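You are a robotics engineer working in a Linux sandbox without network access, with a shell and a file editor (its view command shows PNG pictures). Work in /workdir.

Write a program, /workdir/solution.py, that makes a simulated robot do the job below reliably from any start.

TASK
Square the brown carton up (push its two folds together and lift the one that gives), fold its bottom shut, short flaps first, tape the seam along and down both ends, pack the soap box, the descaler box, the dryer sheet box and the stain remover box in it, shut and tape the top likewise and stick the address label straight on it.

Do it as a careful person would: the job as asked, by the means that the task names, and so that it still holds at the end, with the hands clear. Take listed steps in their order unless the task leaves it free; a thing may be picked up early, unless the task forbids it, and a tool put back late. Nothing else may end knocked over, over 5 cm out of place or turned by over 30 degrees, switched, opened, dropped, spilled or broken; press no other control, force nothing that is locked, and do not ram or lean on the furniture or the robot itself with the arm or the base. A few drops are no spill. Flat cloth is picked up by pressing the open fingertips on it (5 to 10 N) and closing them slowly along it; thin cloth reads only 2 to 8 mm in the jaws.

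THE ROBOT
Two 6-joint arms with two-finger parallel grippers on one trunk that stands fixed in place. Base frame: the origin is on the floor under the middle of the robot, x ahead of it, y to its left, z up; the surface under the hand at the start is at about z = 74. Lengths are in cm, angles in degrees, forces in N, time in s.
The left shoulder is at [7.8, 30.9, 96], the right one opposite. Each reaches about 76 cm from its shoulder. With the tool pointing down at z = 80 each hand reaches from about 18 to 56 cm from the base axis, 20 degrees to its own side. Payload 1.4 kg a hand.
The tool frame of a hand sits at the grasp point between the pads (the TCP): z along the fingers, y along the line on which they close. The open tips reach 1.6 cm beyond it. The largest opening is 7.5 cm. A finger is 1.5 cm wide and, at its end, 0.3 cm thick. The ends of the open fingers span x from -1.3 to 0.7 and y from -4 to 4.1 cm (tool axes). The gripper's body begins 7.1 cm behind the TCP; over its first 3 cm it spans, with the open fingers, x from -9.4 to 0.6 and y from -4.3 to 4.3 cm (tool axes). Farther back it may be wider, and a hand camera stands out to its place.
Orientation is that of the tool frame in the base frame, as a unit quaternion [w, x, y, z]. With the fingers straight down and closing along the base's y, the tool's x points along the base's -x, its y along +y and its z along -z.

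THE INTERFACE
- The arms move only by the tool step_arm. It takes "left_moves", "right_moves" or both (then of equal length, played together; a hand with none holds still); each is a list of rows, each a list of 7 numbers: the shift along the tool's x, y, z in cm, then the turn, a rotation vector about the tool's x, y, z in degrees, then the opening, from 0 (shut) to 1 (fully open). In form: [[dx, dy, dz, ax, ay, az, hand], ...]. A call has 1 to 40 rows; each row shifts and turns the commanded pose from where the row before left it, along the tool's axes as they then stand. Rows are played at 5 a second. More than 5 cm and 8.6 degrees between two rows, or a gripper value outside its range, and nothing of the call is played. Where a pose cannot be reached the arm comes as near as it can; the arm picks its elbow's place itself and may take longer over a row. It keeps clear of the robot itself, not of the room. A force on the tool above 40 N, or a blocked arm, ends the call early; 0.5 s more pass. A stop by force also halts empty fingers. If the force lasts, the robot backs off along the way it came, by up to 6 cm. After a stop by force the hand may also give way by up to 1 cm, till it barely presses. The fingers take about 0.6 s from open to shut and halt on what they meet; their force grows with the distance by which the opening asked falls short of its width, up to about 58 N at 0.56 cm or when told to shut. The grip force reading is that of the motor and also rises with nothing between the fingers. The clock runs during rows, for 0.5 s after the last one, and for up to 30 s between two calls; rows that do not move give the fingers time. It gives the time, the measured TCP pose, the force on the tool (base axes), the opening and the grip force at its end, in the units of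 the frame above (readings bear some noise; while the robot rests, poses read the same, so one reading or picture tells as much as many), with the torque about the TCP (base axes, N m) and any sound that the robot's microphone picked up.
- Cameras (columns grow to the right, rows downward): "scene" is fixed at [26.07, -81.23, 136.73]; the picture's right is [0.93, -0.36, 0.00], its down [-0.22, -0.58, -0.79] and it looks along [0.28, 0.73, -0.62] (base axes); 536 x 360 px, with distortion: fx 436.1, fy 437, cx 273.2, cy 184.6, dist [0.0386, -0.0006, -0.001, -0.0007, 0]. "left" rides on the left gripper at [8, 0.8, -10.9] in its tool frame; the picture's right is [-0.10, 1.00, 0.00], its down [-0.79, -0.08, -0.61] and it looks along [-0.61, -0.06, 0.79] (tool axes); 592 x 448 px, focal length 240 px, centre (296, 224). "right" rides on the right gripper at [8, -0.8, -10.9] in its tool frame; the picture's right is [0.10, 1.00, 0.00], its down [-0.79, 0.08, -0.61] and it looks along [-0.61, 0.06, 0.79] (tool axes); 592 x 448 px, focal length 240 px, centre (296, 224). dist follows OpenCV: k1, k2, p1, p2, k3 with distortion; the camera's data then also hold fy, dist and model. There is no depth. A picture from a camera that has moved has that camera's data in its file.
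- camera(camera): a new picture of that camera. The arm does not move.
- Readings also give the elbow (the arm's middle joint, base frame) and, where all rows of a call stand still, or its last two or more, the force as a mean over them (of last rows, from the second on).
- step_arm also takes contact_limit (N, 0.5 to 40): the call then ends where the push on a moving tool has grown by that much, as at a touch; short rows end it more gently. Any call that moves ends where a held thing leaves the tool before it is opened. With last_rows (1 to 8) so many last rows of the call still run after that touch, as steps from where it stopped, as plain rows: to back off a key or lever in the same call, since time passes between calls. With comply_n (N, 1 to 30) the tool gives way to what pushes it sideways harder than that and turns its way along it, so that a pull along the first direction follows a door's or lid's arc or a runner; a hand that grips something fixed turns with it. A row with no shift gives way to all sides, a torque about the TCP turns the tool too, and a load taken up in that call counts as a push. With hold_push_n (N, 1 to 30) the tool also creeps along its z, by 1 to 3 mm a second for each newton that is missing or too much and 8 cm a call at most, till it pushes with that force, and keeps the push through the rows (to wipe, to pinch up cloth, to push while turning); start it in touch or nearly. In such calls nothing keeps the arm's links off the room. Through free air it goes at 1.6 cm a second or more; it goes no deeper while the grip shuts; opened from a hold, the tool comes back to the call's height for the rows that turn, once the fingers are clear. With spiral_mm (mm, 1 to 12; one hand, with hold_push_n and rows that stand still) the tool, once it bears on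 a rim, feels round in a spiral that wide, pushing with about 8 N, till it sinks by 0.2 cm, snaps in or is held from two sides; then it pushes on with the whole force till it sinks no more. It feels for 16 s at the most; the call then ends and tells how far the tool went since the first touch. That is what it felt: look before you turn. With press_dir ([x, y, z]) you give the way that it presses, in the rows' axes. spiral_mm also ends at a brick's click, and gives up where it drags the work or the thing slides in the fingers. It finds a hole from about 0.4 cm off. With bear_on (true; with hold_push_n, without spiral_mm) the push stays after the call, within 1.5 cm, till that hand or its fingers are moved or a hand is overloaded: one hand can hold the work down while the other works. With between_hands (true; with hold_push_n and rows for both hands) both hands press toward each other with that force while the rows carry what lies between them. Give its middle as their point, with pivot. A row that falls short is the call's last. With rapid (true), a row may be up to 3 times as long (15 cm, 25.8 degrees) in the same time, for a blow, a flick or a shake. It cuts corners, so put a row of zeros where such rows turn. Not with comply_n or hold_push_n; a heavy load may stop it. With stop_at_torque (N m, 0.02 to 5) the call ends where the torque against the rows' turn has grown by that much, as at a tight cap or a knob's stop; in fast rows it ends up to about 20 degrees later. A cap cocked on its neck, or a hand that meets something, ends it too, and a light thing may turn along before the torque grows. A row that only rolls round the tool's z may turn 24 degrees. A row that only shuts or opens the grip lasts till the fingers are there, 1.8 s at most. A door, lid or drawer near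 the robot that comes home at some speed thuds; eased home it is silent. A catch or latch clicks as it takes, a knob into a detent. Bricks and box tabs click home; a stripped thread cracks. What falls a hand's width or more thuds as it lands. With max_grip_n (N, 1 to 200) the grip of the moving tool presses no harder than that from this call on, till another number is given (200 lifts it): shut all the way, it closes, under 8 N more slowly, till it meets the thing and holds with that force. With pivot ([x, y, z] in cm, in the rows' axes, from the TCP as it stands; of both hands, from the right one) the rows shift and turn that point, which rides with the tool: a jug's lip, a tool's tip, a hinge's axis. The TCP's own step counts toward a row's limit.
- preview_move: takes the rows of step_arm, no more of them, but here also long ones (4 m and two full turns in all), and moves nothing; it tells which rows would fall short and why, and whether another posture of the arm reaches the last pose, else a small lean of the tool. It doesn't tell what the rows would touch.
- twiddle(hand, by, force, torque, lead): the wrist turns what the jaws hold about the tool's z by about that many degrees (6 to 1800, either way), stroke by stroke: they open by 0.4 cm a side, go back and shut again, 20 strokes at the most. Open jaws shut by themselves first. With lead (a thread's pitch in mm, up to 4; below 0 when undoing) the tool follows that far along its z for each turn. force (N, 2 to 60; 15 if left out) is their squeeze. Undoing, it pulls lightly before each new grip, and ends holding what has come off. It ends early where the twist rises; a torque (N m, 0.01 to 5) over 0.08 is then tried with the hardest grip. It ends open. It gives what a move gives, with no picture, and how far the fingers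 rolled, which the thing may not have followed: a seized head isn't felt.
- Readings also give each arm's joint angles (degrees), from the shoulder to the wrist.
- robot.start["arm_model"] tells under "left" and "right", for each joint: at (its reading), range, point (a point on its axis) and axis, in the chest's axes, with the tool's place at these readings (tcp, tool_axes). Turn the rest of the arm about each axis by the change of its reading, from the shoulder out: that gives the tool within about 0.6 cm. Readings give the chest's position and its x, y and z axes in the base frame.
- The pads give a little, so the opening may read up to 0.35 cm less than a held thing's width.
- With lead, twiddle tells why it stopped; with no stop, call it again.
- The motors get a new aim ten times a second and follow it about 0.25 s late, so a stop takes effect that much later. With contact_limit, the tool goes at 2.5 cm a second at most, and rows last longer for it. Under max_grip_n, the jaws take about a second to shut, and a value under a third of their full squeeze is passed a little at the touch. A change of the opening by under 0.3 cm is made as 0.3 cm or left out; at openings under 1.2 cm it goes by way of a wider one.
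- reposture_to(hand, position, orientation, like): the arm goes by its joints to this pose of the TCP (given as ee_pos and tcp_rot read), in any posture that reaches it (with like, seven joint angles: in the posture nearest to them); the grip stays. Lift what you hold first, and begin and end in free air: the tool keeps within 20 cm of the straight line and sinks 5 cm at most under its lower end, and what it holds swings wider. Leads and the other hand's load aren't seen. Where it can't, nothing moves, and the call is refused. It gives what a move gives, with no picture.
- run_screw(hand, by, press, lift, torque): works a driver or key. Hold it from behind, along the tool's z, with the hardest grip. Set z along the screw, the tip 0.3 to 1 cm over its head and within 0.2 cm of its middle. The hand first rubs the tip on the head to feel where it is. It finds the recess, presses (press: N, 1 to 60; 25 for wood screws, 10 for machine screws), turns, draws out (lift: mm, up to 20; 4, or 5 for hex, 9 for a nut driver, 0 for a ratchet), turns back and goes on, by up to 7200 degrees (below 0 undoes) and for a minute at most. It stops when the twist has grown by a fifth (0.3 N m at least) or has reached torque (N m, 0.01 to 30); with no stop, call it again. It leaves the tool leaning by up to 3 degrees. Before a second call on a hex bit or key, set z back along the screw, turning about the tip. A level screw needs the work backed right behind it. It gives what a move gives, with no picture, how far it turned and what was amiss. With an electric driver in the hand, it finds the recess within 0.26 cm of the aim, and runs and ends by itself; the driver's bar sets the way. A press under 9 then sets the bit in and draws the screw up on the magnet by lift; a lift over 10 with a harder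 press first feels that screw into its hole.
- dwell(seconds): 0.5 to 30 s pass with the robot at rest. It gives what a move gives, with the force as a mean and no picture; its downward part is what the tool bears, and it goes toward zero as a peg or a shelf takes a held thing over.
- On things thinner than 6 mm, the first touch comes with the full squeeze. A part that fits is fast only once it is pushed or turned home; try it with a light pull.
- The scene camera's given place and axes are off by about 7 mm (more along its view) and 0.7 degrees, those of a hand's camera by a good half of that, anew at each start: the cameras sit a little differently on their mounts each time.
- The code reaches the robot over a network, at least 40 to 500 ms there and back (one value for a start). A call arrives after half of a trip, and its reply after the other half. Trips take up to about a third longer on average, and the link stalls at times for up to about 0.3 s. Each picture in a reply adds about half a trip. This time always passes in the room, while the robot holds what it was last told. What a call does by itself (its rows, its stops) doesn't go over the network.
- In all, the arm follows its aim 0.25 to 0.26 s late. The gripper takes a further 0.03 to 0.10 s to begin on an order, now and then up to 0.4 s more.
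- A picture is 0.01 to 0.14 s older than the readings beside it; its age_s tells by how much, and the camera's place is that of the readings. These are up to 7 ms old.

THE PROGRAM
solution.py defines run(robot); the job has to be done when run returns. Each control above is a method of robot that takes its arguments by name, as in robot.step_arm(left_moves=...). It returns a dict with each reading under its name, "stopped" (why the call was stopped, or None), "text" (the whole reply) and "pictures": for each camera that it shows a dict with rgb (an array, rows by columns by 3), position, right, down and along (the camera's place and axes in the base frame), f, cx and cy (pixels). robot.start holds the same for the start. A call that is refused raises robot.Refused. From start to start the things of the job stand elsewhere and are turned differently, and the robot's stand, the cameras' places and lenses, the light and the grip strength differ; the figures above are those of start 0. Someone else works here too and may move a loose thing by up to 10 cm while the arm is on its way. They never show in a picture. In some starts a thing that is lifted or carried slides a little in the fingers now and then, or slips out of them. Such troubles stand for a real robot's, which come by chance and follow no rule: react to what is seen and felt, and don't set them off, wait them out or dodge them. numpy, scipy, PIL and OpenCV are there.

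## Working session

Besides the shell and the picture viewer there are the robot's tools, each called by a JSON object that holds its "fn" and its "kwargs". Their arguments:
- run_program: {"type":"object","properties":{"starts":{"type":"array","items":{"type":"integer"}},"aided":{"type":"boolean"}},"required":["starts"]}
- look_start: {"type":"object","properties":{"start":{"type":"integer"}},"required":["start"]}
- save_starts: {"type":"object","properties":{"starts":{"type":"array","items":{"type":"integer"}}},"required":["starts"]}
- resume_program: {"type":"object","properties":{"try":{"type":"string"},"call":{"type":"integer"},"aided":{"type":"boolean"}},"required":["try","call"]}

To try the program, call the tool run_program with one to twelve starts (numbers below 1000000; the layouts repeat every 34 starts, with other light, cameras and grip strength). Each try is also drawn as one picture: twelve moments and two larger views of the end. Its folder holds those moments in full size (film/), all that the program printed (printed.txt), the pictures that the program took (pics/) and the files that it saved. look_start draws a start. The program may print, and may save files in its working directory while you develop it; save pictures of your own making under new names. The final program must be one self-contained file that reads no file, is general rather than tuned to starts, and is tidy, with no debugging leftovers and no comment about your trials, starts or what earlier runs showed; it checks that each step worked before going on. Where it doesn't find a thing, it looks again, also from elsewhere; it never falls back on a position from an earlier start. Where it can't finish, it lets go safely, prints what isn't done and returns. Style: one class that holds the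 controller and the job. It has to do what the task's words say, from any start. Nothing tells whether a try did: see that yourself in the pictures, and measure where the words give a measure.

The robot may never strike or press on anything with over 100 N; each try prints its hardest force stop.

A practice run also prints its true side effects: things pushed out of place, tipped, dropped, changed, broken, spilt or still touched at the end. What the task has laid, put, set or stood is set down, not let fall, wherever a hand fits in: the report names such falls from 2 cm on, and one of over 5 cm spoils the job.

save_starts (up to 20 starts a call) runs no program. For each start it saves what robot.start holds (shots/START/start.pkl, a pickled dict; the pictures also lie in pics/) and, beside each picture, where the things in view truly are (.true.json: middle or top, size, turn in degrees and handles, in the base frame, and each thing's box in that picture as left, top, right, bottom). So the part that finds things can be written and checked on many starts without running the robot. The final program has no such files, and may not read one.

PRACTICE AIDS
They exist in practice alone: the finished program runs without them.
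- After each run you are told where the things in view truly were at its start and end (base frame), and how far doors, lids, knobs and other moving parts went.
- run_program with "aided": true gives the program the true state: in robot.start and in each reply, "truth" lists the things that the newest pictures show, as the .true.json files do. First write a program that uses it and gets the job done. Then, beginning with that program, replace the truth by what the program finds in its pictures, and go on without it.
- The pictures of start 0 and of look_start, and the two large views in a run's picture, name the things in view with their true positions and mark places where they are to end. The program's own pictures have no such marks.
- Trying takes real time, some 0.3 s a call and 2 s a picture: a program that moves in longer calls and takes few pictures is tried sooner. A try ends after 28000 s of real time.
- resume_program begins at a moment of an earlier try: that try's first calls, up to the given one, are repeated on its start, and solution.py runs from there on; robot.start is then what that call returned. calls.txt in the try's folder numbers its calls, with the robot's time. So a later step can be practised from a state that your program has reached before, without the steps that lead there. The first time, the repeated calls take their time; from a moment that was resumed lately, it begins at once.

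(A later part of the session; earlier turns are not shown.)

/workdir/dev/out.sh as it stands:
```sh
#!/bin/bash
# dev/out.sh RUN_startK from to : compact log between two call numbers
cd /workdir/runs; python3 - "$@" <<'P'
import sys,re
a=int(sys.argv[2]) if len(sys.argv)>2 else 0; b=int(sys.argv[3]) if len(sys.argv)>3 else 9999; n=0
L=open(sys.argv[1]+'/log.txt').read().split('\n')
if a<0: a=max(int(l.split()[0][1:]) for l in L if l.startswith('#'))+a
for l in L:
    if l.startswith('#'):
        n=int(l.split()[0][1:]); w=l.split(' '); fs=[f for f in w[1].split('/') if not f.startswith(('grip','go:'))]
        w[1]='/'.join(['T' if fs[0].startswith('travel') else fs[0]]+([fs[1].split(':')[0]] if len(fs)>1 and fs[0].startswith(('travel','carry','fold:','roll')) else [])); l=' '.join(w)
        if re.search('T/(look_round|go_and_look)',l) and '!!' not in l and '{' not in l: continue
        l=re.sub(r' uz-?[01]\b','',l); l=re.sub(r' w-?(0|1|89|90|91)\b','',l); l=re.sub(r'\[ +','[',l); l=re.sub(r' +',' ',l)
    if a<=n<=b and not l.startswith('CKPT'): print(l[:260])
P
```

```bash
cd /workdir; dev/out.sh 074_start16 135 175 | cut -c1-190; echo; dev/out.sh 074_start7 -14 | cut -c1-190
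```

```text
#135 turn_for_taping:1216 L[35.7 -3.3 99.3] e0.3 F3 g2.96 C[41.3 -20.3 86.6] y128 sk-0 bB36 fB44 lB86 rB87 
   saw carton: moved [-0.7  0.3  0. ] err [ 0.  -0.4 -0.2] yaw -0.5 skew -0.8 flaps [35.1 44.4] q0.91
== tape
#141 T/grasp_gun R[41.2 -51.2 83.1] e0.4 F1 g7.50 C[41.3 -20.3 86.6] y128 sk-0 bB36 fB44 lB86 
   saw gun moved [ 0.4 -0.1 -0.2] err [ 0.2 -0.7 -0. ] q0.78
#144 reach:464 R[44.1 -50.3 79.1] e0.3 F1 g7.50 C[41.3 -20.4 86.6] y128 sk-0 bB36 fB44 lB86 
#145 reach:464 R[46.6 -49.1 75.1] e0.4 F1 g7.50 C[41.3 -20.4 86.6] y128 sk-0 bB36 fB44 lB86 
#146 grasp_gun:1241 R[46.8 -49.2 75.1] e0.2 F1 g2.18 C[41.3 -20.4 86.6] y128 sk-0 bB36 fB44 lB86 
#147 slide_gun:1264 R[48.9 -51.3 75.3] e0.4 F1 g2.18 C[41.3 -20.3 86.6] y128 sk-0 bB36 fB44 lB86 
#148 release_gun:1246 R[48.8 -51.2 75.1] e0.2 F1 g7.44 C[41.3 -20.3 86.6] y128 sk-0 bB36 fB44 lB86 
#149 release_gun:1247 R[44.4 -54.8 82.9] e0.5 F2 g7.44 C[41.3 -20.3 86.6] y128 sk-0 bB36 fB44 lB86 
#150 T/grasp_gun R[47.5 -52.1 84.5] e0.4 F3 g7.44 C[41.3 -20.4 86.6] y128 sk-0 bB36 fB44 lB86 rB87 
   saw gun moved [0.1 0.1 0.1] err [-0.2 -0.5  0.3] q0.84
#153 reach:464 R[48.8 -51.3 80. ] e0.4 F1 g7.44 C[41.3 -20.3 86.6] y128 sk-0 bB36 fB44 lB86 
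#154 reach:464 R[50.1 -50.1 75.2] e0.4 F1 g7.44 C[41.3 -20.3 86.6] y128 sk-0 bB36 fB44 lB86 
#155 grasp_gun:1241 R[50.1 -50.1 75.2] e0.3 F2 g2.18 C[41.3 -20.3 86.6] y128 sk-0 bB36 fB44 lB86 
#156 take_gun:1299 R[50.2 -49.9 86.7] e2.8 F6 g2.18 C[41.3 -20.4 86.6] y128 sk-0 bB36 fB44 lB86 rB87 
#157 T/tape_seam R[53.5 -33.3 105.6] e3.4 F5 g2.18 C[41.3 -20.3 86.6] y128 sk-0 bB36 fB44 lB86 rB87 
#158 T/press_long_flaps L[38.5 -14.2 101.4] e0.3 F4 g7.50 C[41.3 -20.3 86.6] y128 sk-0 bB36 fB44 lB86 rB87 
#159 reach:464 L[39.1 -14.9 99.6] e0.5 F2 g7.50 C[41.3 -20.3 86.6] y128 sk-0 bB36 fB44 lB86 rB87 
#160 reach:464 L[39.2 -15.1 97.4] e0.6 F2 g7.50 C[41.3 -20.4 86.6] y127 sk-0 bB38 fB44 lB86 rB87 
#161 reach:464 L[39.3 -15.1 97.2] e0.9 F1 g7.50 C[41.2 -20.4 86.6] y128 sk-0 bB38 fB44 lB86 rB87 
#162 reach:464 L[37.7 -16.4 96.3] e0.9 F2 g7.50 C[39.7 -21.8 86.6] y133 sk-0 bB39 fB44 lB86 rB87 
#163 press_long_flaps:1333 L[37.7 -15.7 94.5] e1.8 F5 g7.50 C[39.7 -21.8 86.6] y133 sk-0 bB38 fB44 lB86 rB87 
#164 press_long_flaps:1333 L[38. -15.1 92.7] e4.8 F6 g6.04 C[39.1 -22.5 86.6] y134 sk-0 bB37 fB44 lB87 rB87 
#165 press_long_flaps:1333 L[38.1 -14.9 92.1] e10.8 F17 g3.40 C[38.4 -23.2 86.6] y135 sk0 bB29 bt-6 fB44 lB92 rB86 
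   low carton fit q0.45 [ 38.5 -23.4 134.7  -1.1  40.   74.6]
   saw carton: moved [0. 0. 0.] err [ 2.9  2.5 -0.2] yaw -7.8 skew -1.5 flaps [40.  74.6] q0.45
#168 press_long_flaps:1337 L[37.3 -15.1 99.5] e0.6 F1 g7.48 C[37.8 -23.7 86.6] y134 sk1 bB28 fB44 lB87 rB86 
#169 T/press_long_flaps L[38.5 -14.3 101.7] e0.6 F6 g7.48 C[37.8 -23.7 86.6] y134 sk1 bB28 fB44 lB87 rB86 
#170 reach:464 L[38.9 -15. 99.7] e0.6 F4 g7.48 C[37.8 -23.7 86.6] y134 sk1 bB28 fB44 lB87 rB86 
#171 reach:464 L[39.1 -14.9 99.1] e0.4 F1 g7.48 C[37.8 -23.7 86.6] y134 sk1 bB28 fB44 lB87 rB86 
#172 reach:464 L[39. -14.9 96.4] e0.2 F3 g7.48 C[37.8 -23.7 86.6] y134 sk1 bB28 fB44 lB87 rB86 
#173 reach:464 L[37.5 -16.1 95.8] e0.1 F2 g7.48 C[37.8 -23.7 86.6] y134 sk1 bB28 fB44 lB87 rB86 
#174 press_long_flaps:1333 L[37.2 -15.2 93.3] e0.5 F2 g7.48 C[37.8 -23.7 86.6] y134 sk1 bB28 fB44 lB87 rB86 
#175 press_long_flaps:1333 L[37.1 -15.3 91.8] e3.8 F5 g5.96 C[38. -23.5 86.6] y134 sk1 bB28 fB44 lB102 rB86 

#146 fold_near_flap:1199 L[42.9 -5.7 93.4] e2.6 F4 g0.27 R[29.6 -11.2 98. ] e0.2 F1 g0.00 C[38.9 -12.6 86.7] y90 sk-2 bB64 rB87 
#147 fold:1035/fold_near_flap L[42.4 -6. 93.7] e2.1 F4 g0.27 R[31.5 -11.1 97.3] e1.8 F4 g0.00 C[38.6 -12.8 86.7] y89 sk-2 bB64 fB10 rB87 
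       fold t10 a11 r5.8 f3.9
#148 fold:1035/fold_near_flap L[43. -5.7 93.7] e2.3 F5 g0.27 R[32.2 -11.4 96.5] e2.1 F6 g0.00 C[39.4 -12.5 86.7] y91 sk-2 bB64 fB11 rB87 
       fold t21 a13 r5.1 f5.4
#149 fold:1035/fold_near_flap L[43. -5.7 93.6] e3.3 F7 g0.27 R[32.6 -11. 97. ] e2.3 F7 g0.00 C[39.4 -12.5 86.7] y91 sk-2 bB64 fB14 rB87 
       fold t23 a17 r5.6 f6.7
#150 fold:1035/fold_near_flap L[42.9 -5.7 93.6] e4.1 F8 g0.27 R[33. -11.1 96.8] e2.6 F7 g0.00 C[39.4 -12.4 86.7] y91 sk-2 bB65 fB18 rB87 
       fold t27 a22 r5.6 f7.8
#151 fold:1035/fold_near_flap L[42.8 -5.8 93.7] e4.6 F7 g0.27 R[33.7 -11.1 96.8] e2.3 F7 g0.00 C[39.4 -12.5 86.7] y91 sk-2 bB65 fB27 rB87 
       fold t32 a29 r5.8 f8.2
#152 fold:1035/fold_near_flap L[42.8 -5.8 93.7] e4.5 F6 g0.27 R[34.6 -11.1 96.3] e1.8 F7 g0.00 C[39.3 -12.5 86.6] y92 sk-1 bB62 fB37 rB87 
       fold t39 a40 r5.8 f8.1
#153 fold:1035/fold_near_flap L[43.4 -5.8 94.3] e4.7 F6 g0.27 R[35.9 -11. 94.9] e1.5 F8 g0.00 C[39.4 -12.5 86.6] y92 sk-0 bB49 bt3 fB60 lB88 rB88 
       fold t58 a59 r5.7 f8.0
#154 fold:1035/fold_near_flap L[43.9 -5.7 94.6] e3.6 F3 g0.27 R[36.6 -10.9 92.8] e1.6 F6 g0.00 C[39.5 -12.5 86.6] y92 sk-0 bB44 bt3 
       fold t77 a82 r5.4 f7.0
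#155 fold:1035/fold_near_flap L[44. -5.6 94.6] e2.3 F5 g0.27 R[36.8 -10.9 92.6] e3.1 F15 g0.00 C[39.7 -12.5 86.6] y92 sk-0 bB43 bt4 
       fold t88 a83 r5.3 f8.0
#156 fold:1035/fold_near_flap L[44.1 -5.6 94.5] e2.4 F5 g0.27 R[36.8 -10.9 92.6] e3.5 F16 g0.00 C[39.7 -12.5 86.6] y93 sk-0 bB43 bt4 
       fold t88 a83 r5.3 f8.9
#157 fold:1035/fold_near_flap L[44. -5.6 94.5] e2.6 F6 g0.27 R[36.8 -10.9 92.6] e3.9 F17 g0.00 C[39.7 -12.4 86.6] y93 sk-0 bB44 bt4 
       fold t88 a83 r5.3 f9.9
#158 fold:1035/fold_near_flap L[44. -5.6 94.6] e2.8 F6 g0.27 R[36.8 -10.9 92.6] e4.3 F18 g0.00 C[39.8 -12.4 86.6] y93 sk-0 bB44 bt4 
       fold t88 a84 r5.3 f10.7
#159 fold:1035/fold_near_flap L[44. -5.6 94.5] e3.0 F6 g0.27 R[36.8 -10.9 92.6] e4.7 F17 g0.00 C[39.8 -12.4 86.6] y93 sk-0 bB44 bt4 
       fold t88 a84 r5.3 f11.6
#160 fold:1035/fold_near_flap L[43.9 -5.6 94.5] e3.1 F7 g0.27 R[36.7 -10.9 92.5] e5.0 F21 g0.00 C[39.7 -12.4 86.6] y93 sk-0 bB44 bt3 
       fold t88 a84 r5.4 f12.0
FAILED fold_flaps the near flap stuck
```

```bash
cd /workdir; ls; wc -l src/*.py
```

```text
dev
pics
runs
shots
solution.py
src
src_073
start0
tmp
tools_mont.py
  140 src/a_base.py
   35 src/b_things.py
  187 src/b_vision.py
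  192 src/c_control.py
  287 src/d_vision.py
  871 src/e_job.py
 1712 total
```

```bash
cd /workdir; cat src/e_job.py | head -480
```

```text
    # ------------------------------------------------------------------ the carton's state

    def choose_spot(self):
        """Where the carton is worked on: in reach of both hands, on the table and clear of the gun."""
        self.spot = (np.clip(self.table_edge + 12, 41, 45), np.clip(self.gun[1] + 19.5, -21, -16))
        self.lying_spot = (np.clip(self.table_edge + 21, 43.5, 46), -16)
        self.folding_spot = (max(self.table_edge + 9.2, 39), max(self.table_edge - 43, -13), FOLD_YAW)

    def set_carton(self, centre=None, axes=None, skew=None, upper=None, lower=None):
        """Note the carton's pose, its skew from square and the flap angles at its two ends."""
        for name, value in (('centre', centre), ('axes', axes), ('skew', skew), ('upper', upper), ('lower', lower)):
            if value is not None:
                setattr(self, name, value)
        high, low = (HALF_HIGH + 0.3 + FLAP * max(0, cos(min(flaps))) for flaps in (self.upper, self.lower))
        half = vec(HALF_LONG + 0.2 + HALF_SHORT * abs(sin(self.skew)), HALF_SHORT * cos(self.skew) + 0.3, (high + low) / 2)
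        self.obstacles['carton'] = (self.centre + self.axes[:, 2] * (high - low) / 2, self.axes, half)

    def at(self, u, v, w):
        """A point of the carton, measured from the middle between the upper short flaps' hinges."""
        return self.centre + self.axes @ vec(u + v * sin(self.skew), v * cos(self.skew), w + SHORT_HINGE)

    def choose(self, hand, options, poses, ignore=(), room=1.5):
        """Of the (cost, option) pairs, the best one whose poses (tip, axes, opening) are in reach and clear."""
        best, best_cost = None, np.inf
        for cost, option in sorted(options, key=lambda pair: pair[0]):
            trouble = 0
            for p, axes, opening in poses(option):
                q, margin = inverse(hand, p - axes @ TIP, axes)
                gap = self.clearance(hand, q, opening, ignore) if margin > 2 else -np.inf
                trouble = max(trouble, 0.015 * max(0, 18 - margin)**2 + 3 * max(0, room - gap)**2)
                if cost + trouble >= best_cost:
                    break
            else:
                best, best_cost = option, cost + trouble
        self.chosen_cost = best_cost
        return best

    def need(self, hand, *choice, **how):
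        option = self.choose(hand, *choice, **how)
        if option is None:
            raise RuntimeError(f'the place is out of the {hand} hand\'s reach')
        return option

    # ------------------------------------------------------------------ squaring up

    def square_up(self):
        for spread in (1.45, 1.0, 1.9, 0.6, 1.45, 2.3):
            if self.open_tube(spread):
                return
            self.find_flat_carton()
        raise RuntimeError('the folds did not give')

    def open_tube(self, spread):
        """Push the folds together, lift the right one and bend the creases past square."""
        frame, left_fold = self.fold_frame()

        def place(x, y, z):
            return left_fold + frame @ vec(x, y, z)

        options = [(0.1 * abs(x) + 0.04 * abs(tilt - 35) + 0.05 * abs(ahead), (x, rot(X, -tilt) @ down(0, ahead)))
                   for x in (0, -1.5, 1.5, -3, 3) for tilt in (35, 28, 42) for ahead in (0, 10, -10)]
        x, left_tool = self.need(LEFT, options, lambda o: [(place(o[0], y, 0.3), frame @ o[1], 0) for y in (0, 1.5)], ('carton', 'table', 'arm'))
        options = [(0.1 * ahead + 0.3 * (25 - tilt), rot(X, tilt) @ down(0, ahead)) for tilt in (25, 20, 15) for ahead in (0, 8, 16, 24, 32)]
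        right_tool = self.need(RIGHT, options, lambda tool: [(place(x / 2, y, z), frame @ tool, 0.2) for y, z in ((-38, 6), (-37, 1), (-24, 16))],
                               ('carton', 'table', 'arm'), 0.5)
        corner = TIP + (spread / 2 + 0.3) * Y
        seam = (spread + 0.6) * right_tool[2, 1]

        def left(y, force):
            return pushing(LEFT, place(x, y, 0.2), frame @ left_tool, frame @ force)

        def right(y, z, force):
            p, axes = pushing(RIGHT, place(x / 2, y, z), frame @ right_tool, frame @ force, point=corner)
            return p + axes @ (TIP - corner), axes

        self.travel(RIGHT, place(x / 2, -37.7, 6), frame @ right_tool, spread / 7.5, corner)
        self.travel(LEFT, place(x, 1.5, 6), frame @ left_tool, 0)
        planned = left_fold
        if not self.see_folds():
            return False
        frame, left_fold = self.fold_frame()
        if norm(left_fold - planned) > 3:
            return False
        self.move([left(1.5, Z), left(1.5, -6 * Z)], [right(-37.7, seam + 1, ZERO), right(-37.7, seam, -6 * Z)], step=1, wait=1)
        self.feel_table(LEFT)
        self.feel_table(RIGHT)
        self.move([left(0, -2 * Y - 5 * Z), left(0, -10 * Y - 4 * Z)],
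                  [right(-35.8, seam, 2 * Y - 4 * Z), right(-35.4, seam, 10 * Y - 3 * Z)], step=0.6, wait=2)
        start, contact = frame.T @ (self.tip(LEFT) - left_fold), frame.T @ (self.tip(RIGHT, corner) - left_fold)

        def arc(angle, force, radius=15):
            p = contact + vec(0, 15 - radius * cos(angle), radius * sin(angle) - 15 * sin(2))
            return p[1], p[2], force * (start - p) * vec(0, 1, 1) / norm(start - p)

        # Each stage: the angles with their forces, and the distance of the tips below which one has slipped.
        for steps, least in (([], 33.3), ([(2, 27)], 32), ([(6, 27), (12, 27)], 31.5), ([(20, 22), (32, 15)], 30.5)):
            if steps:
                self.move([left(start[1], (2 - force) * Y - 4 * Z) for _, force in steps], [right(*arc(*s)) for s in steps], step=1, wait=2)
            self.trace(f'span {norm(self.tip(RIGHT, corner) - self.tip(LEFT)):.1f}')
            if norm(self.tip(RIGHT, corner) - self.tip(LEFT)) < least:
                self.leave_folds()
                return False
        steps = [(45, 8), (60, 4), (75, 2), (90, 1), (105, 1), (118, 1)]
        self.move([left(start[1], -force * Y - 3 * Z) for _, force in steps], [right(*arc(a, f, 14.5)) for a, f in steps], step=1.2, wait=1)
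        aside = self.need(LEFT, [(0.1 * back, place(x - back, 14, 12)) for back in (0, 4, 8, 12, 16)],
                          lambda p: [(p, frame @ left_tool, 0)], ('carton', 'arm'))
        self.move(left=[(place(x, 5, 6), frame @ left_tool), (aside, None)])
        self.move(right=[right(*arc(a, 0, 14)[:2], -3 * Z) for a in (126, 134, 140)], step=1, wait=10)
        self.move(right=[right(*arc(a, 0, 14.8)) for a in range(130, 49, -10)], step=1.5)
        self.set_carton(place(0, -12, HALF_SHORT), skew=12)
        self.move(right=(self.tip(RIGHT) + frame @ vec(0, -4, 2), None))
        self.see_carton(skews=(0, -12, 12, 24))
        return True

    def fold_frame(self):
        """Axes of the flat carton, y towards its left fold, and the middle of that fold."""
        frame = rot(Z, heading(self.axes[:, 0]) - 90)
        return frame, vec(*self.centre[:2], TABLE) + sum(CREASES) * frame[:, 1]

    def leave_folds(self):
        outward = self.axes[:, 0]
        self.move(*[[(self.tip(hand) + side * outward + rise * Z, self.pose(hand)[1]) for rise in (0, 8)]
                    for hand, side in ((LEFT, 1), (RIGHT, -1))], step=1.5)

    def bring_to_work_spot(self):
        """Slide the lying tube, held low between the fingertips, to the free part of the table."""
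        yaw, foot = heading(self.axes[:, 0]), HALF_SHORT * sin(self.skew)
        start, goal = vec(*self.centre[:2], TABLE + 1.6) + self.axes[:, 0] * foot, vec(*self.lying_spot, TABLE + 1.6)
        if norm(goal - start) > 2.5 or abs(yaw - FOLD_YAW) > 5:
            self.carry([(start + (goal - start) * t, yaw + (FOLD_YAW - yaw) * t, 0, 5) for t in (0, 0.33, 0.67, 1)], self.skew)
            self.set_carton(vec(goal[0], goal[1] - foot, self.centre[2]), rot(Z, FOLD_YAW) @ rot(X, -90))
            self.see_carton()

    def stand_up(self):
        """Lift the lying tube by its upper bottom flap and stand it on its other end."""
        frame = rot(Z, heading(self.axes[:, 0]) - 90)
        reach = HALF_HIGH + FLAP
        pivot = vec(*self.centre[:2], TABLE) + frame @ vec(reach, -1, 0)
        edge = vec(-2 * reach, 0, 2 * HALF_SHORT * cos(self.skew) - 0.2)

        def tool(pitch):
            return frame @ rot(Y, pitch - 90) @ down(90, 33)

        def scoop(pitch):
            opening = 1 - pitch / 50
            return (pivot + frame @ (rot(Y, pitch) @ edge + rot(Y, 45) @ vec(3.7, 0, 3.75 * opening)), tool(45), opening)

        first = scoop(0)[0] - 1.2 * Z
        self.travel(RIGHT, first + vec(-8, -1.5, 3.5), tool(45), 1)
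        self.reach(RIGHT, (first + vec(-5.5, -1, 2.5),), (first,))
        self.move(right=[scoop(pitch) for pitch in range(5, 46, 5)], step=2, wait=1)
        self.grip(RIGHT, 0)
        if not 0.15 < self.gap(RIGHT) < 0.6:
            raise RuntimeError('the flap was missed')
        held = scoop(45)[0]
        self.set_carton(vec(self.folding_spot[0], -13, TABLE + reach), rot(Z, FOLD_YAW))
        end = self.at(CREASES[1] * sin(self.skew) - 1, -7.5, 4)
        self.move(right=[(held + vec(-3, 0, 2), tool(53)), (end + vec(-2, 0, 3.5), tool(75)),
                         (end + 1.2 * Z, self.axes @ rot(X, -4) @ down(0, 33))], step=1.5, turn=4, wait=1)
        self.move(right=(end, None), step=1, wait=1)
        self.leave_far_flap()
        self.see_carton()

    # ------------------------------------------------------------------ folding

    def fold(self, hand, hinge, inward, tool, end, hold, force=2.5, ease=9.5, angle=0):
        """Push a flap over with the fingertips, following it round, while the other hand holds the carton.

        tool(angle) gives the hand's axes and its place along the hinge, hold(angle) the other hand's
        place, axes and moment. Easing off now and then lets a flap that rubs square the tube.
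        """
        other, along, radius, pad = OTHER[hand], np.cross(Z, inward), 5.9, 0.5
        eased = stalls = radial_fix = side_fix = 0
        hold_fix = ZERO

        def ray(a):
            return inward * sin(a) + Z * cos(a)

        def aim(a, push):
            p = hinge + ray(a) * radius - ray(a + 90) * pad + along * side
            goal, r = pushing(hand, p, axes, push, max_lag=9)
            return p, (goal + ray(a) * radial_fix + along * side_fix, r, 0)

        while angle < end - 4:
            target = min(end, angle + (10 if angle < 30 else 18))
            axes, side = tool(target)
            push = force * ray((angle + target) / 2 + 90)
            p, goal = aim(target, push)
            held, held_axes, moment = hold(target)
            reaction = -push * vec(1, 1, 0)
            p_other, r_other = pushing(other, held, held_axes, reaction - 2 * Z * (angle > 30), np.cross(p - held, reaction) + moment)
            ways = {hand: goal, other: (p_other + hold_fix, r_other, 0)}
            if not self.move(**ways, step=1.2, turn=5, wait=1):
                force -= 3
            drift = (self.tip(other) - held) * vec(1, 1, 0)
            hold_fix = hold_fix - 0.6 * drift
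            d = self.tip(hand) - hinge - drift
            found_radius = np.sqrt(max(1, (d @ inward)**2 + d[2]**2 - pad**2))
            found = heading((d[2], d @ inward)) + heading((found_radius, pad))
            force = np.clip(force + 2 * np.radians(target - found) * radius, 0, 12)
            radial_fix = np.clip(radial_fix + 0.6 * (radius - found_radius), -1.5, 1.5)
            side_fix += 0.5 * (side - d @ along)
            self.trace(f'fold t{target:.0f} a{found:.0f} r{found_radius:.1f} f{force:.1f}')
            stalls = stalls + 1 if found < angle + 3 else 0
            angle = max(found, 0)
            if stalls >= 6 or found_radius < 3.6:
                return False
            if force > ease and angle > max(30, eased + 8):
                eased, force = angle, force - 2
                self.move(**{**ways, hand: aim(angle, 2 * inward)[1]}, step=2, wait=2)
        return True

    def far_flap_grip(self, angle, u=7.3):
        """Where the left hand pinches the far flap, near its left end."""
        flap = self.axes @ rot(X, -angle)
        return self.at(0, -7.5, 0.35) + flap @ vec(u, -0.15, 4), flap @ down(180, 75)

    def far_flap_angle(self):
        normal = self.axes.T @ self.pose(LEFT)[1][:, 1]
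        return wrap(-heading(normal[1:]), 180)

    def pinch_far_flap(self):
        """Take the far flap with the right hand and bring the carton to where its flaps are folded."""
        for attempt in range(3):
            p, axes = self.at(-5, -7.5, 3.3), self.axes @ down(0, 33)
            self.travel(RIGHT, p - 7 * axes[:, 2], self.axes @ rot(X, -18) @ down(0, 33), 0.7)
            self.reach(RIGHT, (p, axes))
            self.grip(RIGHT, 0, max_grip_n=200)
            if 0.15 < self.gap(RIGHT) < 0.6:
                break
            self.leave_far_flap()
            self.see_carton()
        else:
            raise RuntimeError('the far flap was missed')
        x, y, yaw = self.folding_spot
        self.set_carton(vec(x, y, self.centre[2]) + rot(Z, yaw) @ X * CREASES[1] * sin(self.skew), rot(Z, yaw))
        # The open tube hangs just clear of the table, so that it is free to square itself.
        p = self.at(-5, -7.5, 3.3 + 0.3 * (self.lower != SHUT))
        axes = self.axes @ down(0, 33)
        self.reach(RIGHT, (p, axes), step=1, free=X + Y)
        self.move(right=(p - 0.3 * self.axes[:, 1], axes), step=1, wait=1)
        self.see_carton([LEFT])

    def leave_far_flap(self):
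        self.grip(RIGHT, 0.6)
        self.move(right=(self.tip(RIGHT) - 7 * self.pose(RIGHT)[1][:, 2], self.axes @ rot(X, -18) @ down(0, 33)))

    def crease_left_flap(self):
        """Pinch the left flap and roll it inwards, which also squares the open tube."""
        skew, hinge = self.skew, self.at(CREASES[0], 0, 0)

        def grip(angle, back=0, tilt=None):
            flap = self.axes @ rot(Z, -skew * max(0, 1 - angle / 25)) @ rot(Y, -angle)
            axes = flap @ down(-90, tilt or outward)
            return hinge + flap @ vec(0.15, 6.5 - (tilt or outward) / 4, 4.7) - back * axes[:, 2], axes

        outward = self.need(RIGHT, [(0.5 * (tilt - 28), tilt) for tilt in (28, 32, 36, 42)],
                            lambda tilt: [(*grip(self.upper[0], 5, tilt), 0.6)], ('carton', 'arm'))
        self.travel(RIGHT, *grip(self.upper[0], 5), 0.6)
        self.reach(RIGHT, grip(self.upper[0]))
        self.grip(RIGHT, 0, max_grip_n=200)
        if 0.15 < self.gap(RIGHT) < 0.6:
            self.move(right=[pushing(RIGHT, *grip(angle), -2.5 * Z, -self.axes[:, 1] * min(2 * angle, 35))
                             for angle in np.linspace(self.upper[0], 53, 6)[1:]], step=1, turn=3, wait=4)
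            self.move(right=grip(26))
            self.set_carton(skew=np.clip(skew, -4, 4), upper=(24, 0, 0, 0))
        self.grip(RIGHT, 0.4)
        self.move(right=grip(self.upper[0], 5.5))
        self.see_carton()

    def fold_left_flap(self):
        """Push the left flap over close to the far wall, which the right hand holds."""
        lever, skew = 1.9, self.skew
        held, g = (*self.aim(RIGHT)[:2], ZERO), self.axes

        def tool(a):
            return g @ down(200, np.interp(a, (25, 70), (52, 33))), np.interp(a, (58, 90), (7.5 - lever, 3.2))

        self.travel(LEFT, self.at(17, lever - 6, 7), tool(0)[0], 0)
        self.move(left=pushing(LEFT, self.at(11.3, lever - 7.5, 5.9), tool(0)[0], -g[:, 0]), step=1.2, wait=1)
        self.set_carton(self.centre + g @ vec(-sin(skew), 1 - cos(skew), 0) * CREASES[1], skew=0)
        if self.fold(LEFT, self.at(HALF_LONG, 0, 0), -g[:, 0], tool, 125, lambda a: held):
            self.move(left=[(self.at(7, 1, 3), tool(0)[0]), (self.at(15, 0, 7), None)], right=held[:2])
            self.set_carton(upper=(69, 0, 0, 0))
            return True
        self.move(left=[(self.tip(LEFT) + 3 * g[:, 0] + Z, tool(0)[0]), (self.at(17, -3, 7), None)], right=held[:2])
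        self.leave_far_flap()
        self.see_carton(skews=(0, -12, 12, 24))
        return False

    def fold_flaps(self):
        """Fold the short flaps, then crease the long ones over them."""
        for attempt in range(3):
            if self.lower != SHUT or attempt:
                self.crease_left_flap()
            self.pinch_far_flap()
            if self.fold_left_flap():
                break
        else:
            raise RuntimeError('the left flap stuck')
        self.fold_right_flap()
        self.fold_far_flap()
        self.fold_near_flap()

    def fold_right_flap(self):
        """Hand the far flap over to the left hand, which frees the right one for the right flap."""
        g, held = self.axes, self.tip(RIGHT)
        self.move(left=(*self.far_flap_grip(0, 15), 0.6))
        self.reach(LEFT, self.far_flap_grip(0, 12.5), self.far_flap_grip(0), step=2)
        self.move(left=(None, None, 0), right=(None, None, 0.5), wait=3, max_grip_n=200)
        if not 0.15 < self.gap(LEFT) < 0.6:
            raise RuntimeError('the far flap was missed')

        def tool(a):
            return (g @ down(np.interp(a, (40, 80), (-30, -8)), np.interp(a, (25, 70), (50, 36))),
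                    np.interp(a, (40, 90), (-3, 0.6)))

        self.move(right=[(held + g @ vec(-1, 0, 2.5), g @ down(-15, 30)), (held + g @ vec(-3, 0, 5.5), g @ down(-35, 35)),
                         (self.at(-14, -4, 8.5), g @ down(-35, 50), 0), (self.at(-11.8, -3, 5.9), None)])
        if not self.fold(RIGHT, self.at(-HALF_LONG, 0, 0), g[:, 0], tool, 104, lambda a: (*self.far_flap_grip(0), ZERO)):
            raise RuntimeError('the right flap stuck')

    def roll_far_flap(self, angle):
        return pushing(LEFT, *self.far_flap_grip(angle), -4 * Z, -42 * self.axes[:, 0])

    def fold_far_flap(self):
        """Tipped a little, the far flap keeps one short flap down while the other is pressed; then it goes over both."""
        tool, u, end = self.axes @ down(-8, 36), self.axes[:, 0], -1
        for attempt in range(5):
            for angle in ((30, 47) if attempt else (20,)):
                self.move(left=self.roll_far_flap(angle), step=1, turn=4, wait=1)
                self.trace(f'tipped {self.far_flap_angle():.0f}')
                if self.far_flap_angle() < angle - 8 or self.gap(LEFT) > 0.5:
                    self.move(left=self.roll_far_flap(20), step=1, turn=4)
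                    break
            else:
                if attempt:
                    self.move(right=[(self.at(5 * end, 0.6, 3), tool), (self.at(0, 2, 9), self.axes @ down(-30, 40))], step=2)
                    return
            self.move(right=[(self.at(5 * end, 0.6, 5.5), tool), (self.at(-5.5 * end, 0.6, 5.5), None)], step=2)
            end = -end
            self.fold(RIGHT, self.at(HALF_LONG * end, 0, 0), -u * end, lambda a: (tool, -0.6 * end), 99,
                      lambda a: (*self.far_flap_grip(18), -36 * u), force=4, ease=20, angle=54)
        raise RuntimeError('the far flap stuck')

    def fold_near_flap(self):
        """Push the near flap flat while the far one gives way to it. Both spring back by half."""
        g, at = self.axes, self.at

        def tool(a):
            return g @ down(-75, np.interp(a, (30, 80), (50, 35))), 0

        def giving_way(a):
            angle = np.interp(a, (35, 65), (64, 42))
            return (*self.far_flap_grip(angle), -g[:, 0] * (angle - 35))

        self.move(left=self.roll_far_flap(64), right=[(at(1, 10, 10), tool(0)[0]), (at(2, 9, 6.7), None)], turn=4)
        if not self.fold(RIGHT, at(2, 7.5, 0.35), -g[:, 1], tool, 88, giving_way, force=4, ease=20):
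            raise RuntimeError('the near flap stuck')
        self.move(left=self.far_flap_grip(36), right=[(at(2, 2, 2), tool(90)[0]), (at(0, 5, 6), None), (at(-3, 8, 9), None)])
        self.set_carton(upper=TENT)

    def turn_for_taping(self):
        """Turn the carton by its far flap, so that each hand has its own side of the seam."""
        self.travel(RIGHT, vec(self.spot[0] - 6, self.spot[1] - 20, 99), down(20, 35), 1)
        start, yaw = self.centre, heading(self.axes[:, 0])
        goal = vec(self.spot[0] + 1, self.spot[1], start[2])
        way = []
        for t in (0.25, 0.5, 0.75, 1):
            self.set_carton(start + (goal - start) * t, rot(Z, yaw + (TAPE_YAW - yaw) * t))
            way.append(self.far_flap_grip(36))
        self.move(left=way, step=1.5, turn=4, wait=2)
        self.grip(LEFT, 0.4)
        self.move(left=[self.far_flap_grip(36, 14), (self.at(18, -6, 8), None)])
        self.see_carton()

    # ------------------------------------------------------------------ taping

    def set_gun(self, x, y, yaw):
        """Note where the gun's roll lies and the heading from its handle to its head."""
        self.gun = vec(x, y, yaw)
        for name, (middle, half) in GUN_PARTS.items():
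            self.obstacles[name] = (*self.on_gun(middle), half)

    def on_gun(self, point, axes=np.eye(3), pose=None):
        """A point and axes of the lying gun, in the base frame."""
        x, y, yaw = self.gun if pose is None else pose
        return vec(x, y, TABLE + GUN_HEIGHT) + rot(Z, yaw) @ (point - ROLL), rot(Z, yaw) @ axes

    def grasp_gun(self, grip):
        for look in range(3):
            p, axes = self.on_gun(*grip)
            self.travel(RIGHT, p - 10 * axes[:, 2], axes, 1)
            self.see_gun()
            p, axes = self.on_gun(*grip)
            if norm(p - 10 * axes[:, 2] - self.tip(RIGHT)) < 3:
                break
        self.reach(RIGHT, (p - 5 * axes[:, 2], axes), (p, None))
        self.grip(RIGHT, 0)
        if not 1.7 < self.gap(RIGHT) < 2.7:
            raise RuntimeError('the tape gun was missed')

    def release_gun(self):
        self.grip(RIGHT, 1)
        self.move(right=(self.tip(RIGHT) - 10 * self.aim(RIGHT)[1][:, 2], None))

    def slide_gun(self, goal):
        """Slide the gun, lying on the table, to this pose."""
        def poses(grip):
            return [(*self.on_gun(*grip, pose), 1) for pose in (self.gun, goal)]

        grip = self.choose(RIGHT, [(0.3 * (4 - x) + 0.08 * abs(tilt - 35), (vec(x, 0, -2 + 0.02 * (tilt - 35)), down(0, tilt)))
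                                   for x in (4, 2, 0, -2) for tilt in (35, 25, 45, 55)], poses, ignore=(*GUN_PARTS, 'table', 'arm'))
        if grip is None:
            raise RuntimeError('the tape gun is out of reach')
        self.grasp_gun(grip)
        way = []
        for pose in np.linspace(self.gun, goal, 4):
            self.set_gun(*pose)
            p, axes = self.on_gun(*grip)
            way.append(pushing(RIGHT, p + 0.2 * Z, axes, 3 * Z, rot(Z, pose[2]) @ Y * -2.5 * (GUN_MASS_CENTRE[0] - grip[0][0])))
        self.move(right=way + [self.on_gun(*grip)], step=1, turn=4, wait=1)
        self.release_gun()

    def gun_rest(self):
        """The nearest pose in which the gun can be taken from the head's side, as it is held for taping."""
        roll, options = self.on_gun(ROLL)[0], []
        for shift in (vec(x, y, 0) for x in (0, -3, -6, -9, -12) for y in (0, -3, 3, 6, 9)):
            if roll[0] + shift[0] > self.table_edge + 9 and box_distance(roll + shift, self.obstacles['carton']) > 8.5:
                options += [(0.15 * norm(shift) + 0.04 * turn + 2 * bool(turn or shift.any()), self.gun + shift + turn * Z)
                            for turn in range(0, 61, 6)]

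        def poses(pose):
            p, axes = self.on_gun(*GUN_GRIP, pose)
            return [(p, axes, 1), (p + 12 * Z, axes, 1)]

        pose = self.choose(RIGHT, options, poses, ignore=(*GUN_PARTS, 'table', 'arm'))
        return self.gun if pose is None else pose

    def gun_aim(self, roller, gun_axes, force=ZERO, borne=1):
        """Aim for the roller of the held gun; the hand bears this share of its weight."""
        axes = gun_axes @ self.held_gun.T
        weight = Z * GUN_WEIGHT * borne
        return pushing(RIGHT, roller, axes, force + weight, np.cross(gun_axes @ (GUN_MASS_CENTRE - ROLLER), weight), self.roller)

    def take_gun(self):
        rest = self.gun_rest()
        if norm(rest - self.gun) > 1:
            self.slide_gun(rest)
        self.grasp_gun(GUN_GRIP)
        self.held_gun = GUN_GRIP[1].T
        self.roller = self.held_gun @ (ROLLER - GUN_GRIP[0]) + TIP
        for name in GUN_PARTS:
            del self.obstacles[name]
        self.load[RIGHT] = np.column_stack([(GUN_BALLS[:, :3] - ROLLER) @ self.held_gun.T + self.roller, GUN_BALLS[:, 3]])
        resting, frame = self.on_gun(ROLLER)
        self.move(right=[self.gun_aim(resting + Z * z, frame) for z in (2, 12)], point=self.roller, step=2)

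    def put_gun_down(self):
        resting, frame = self.on_gun(ROLLER)
        self.travel(RIGHT, *self.gun_aim(resting + 12 * Z, frame), point=self.roller, speed=0.7)
        self.move(right=self.gun_aim(resting + 2 * Z, frame), point=self.roller, step=2)
        self.move(right=[self.gun_aim(resting + 0.5 * Z, frame), self.gun_aim(resting, frame, borne=0)], point=self.roller, step=0.5, wait=2)
        self.load[RIGHT] = EMPTY
        self.set_gun(*self.gun)
        self.release_gun()

    def roll(self, *way):
        """Lead the roller through (u, w, lean, push along u, push down), making good what the tape holds back."""
        for u, w, lean, along, onto in way:
            goal, push = self.at(u, 0, LID + w), self.axes[:, 0] * along - Z * onto
            free = np.eye(3) - np.outer(push, push) / max(push @ push, 1e-9)
            self.drag = free @ self.drag
            for attempt in range(3):
                aim = self.gun_aim(goal + self.drag, working_gun(heading(self.axes[:, 0]), lean), push)
                self.move(right=aim, point=self.roller, step=0.8, wait=1)
                error = free @ (goal - self.tip(RIGHT, self.roller))
                self.drag = np.clip(self.drag + 0.7 * error, -3, 3)
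                if norm(error) < 0.6:
```

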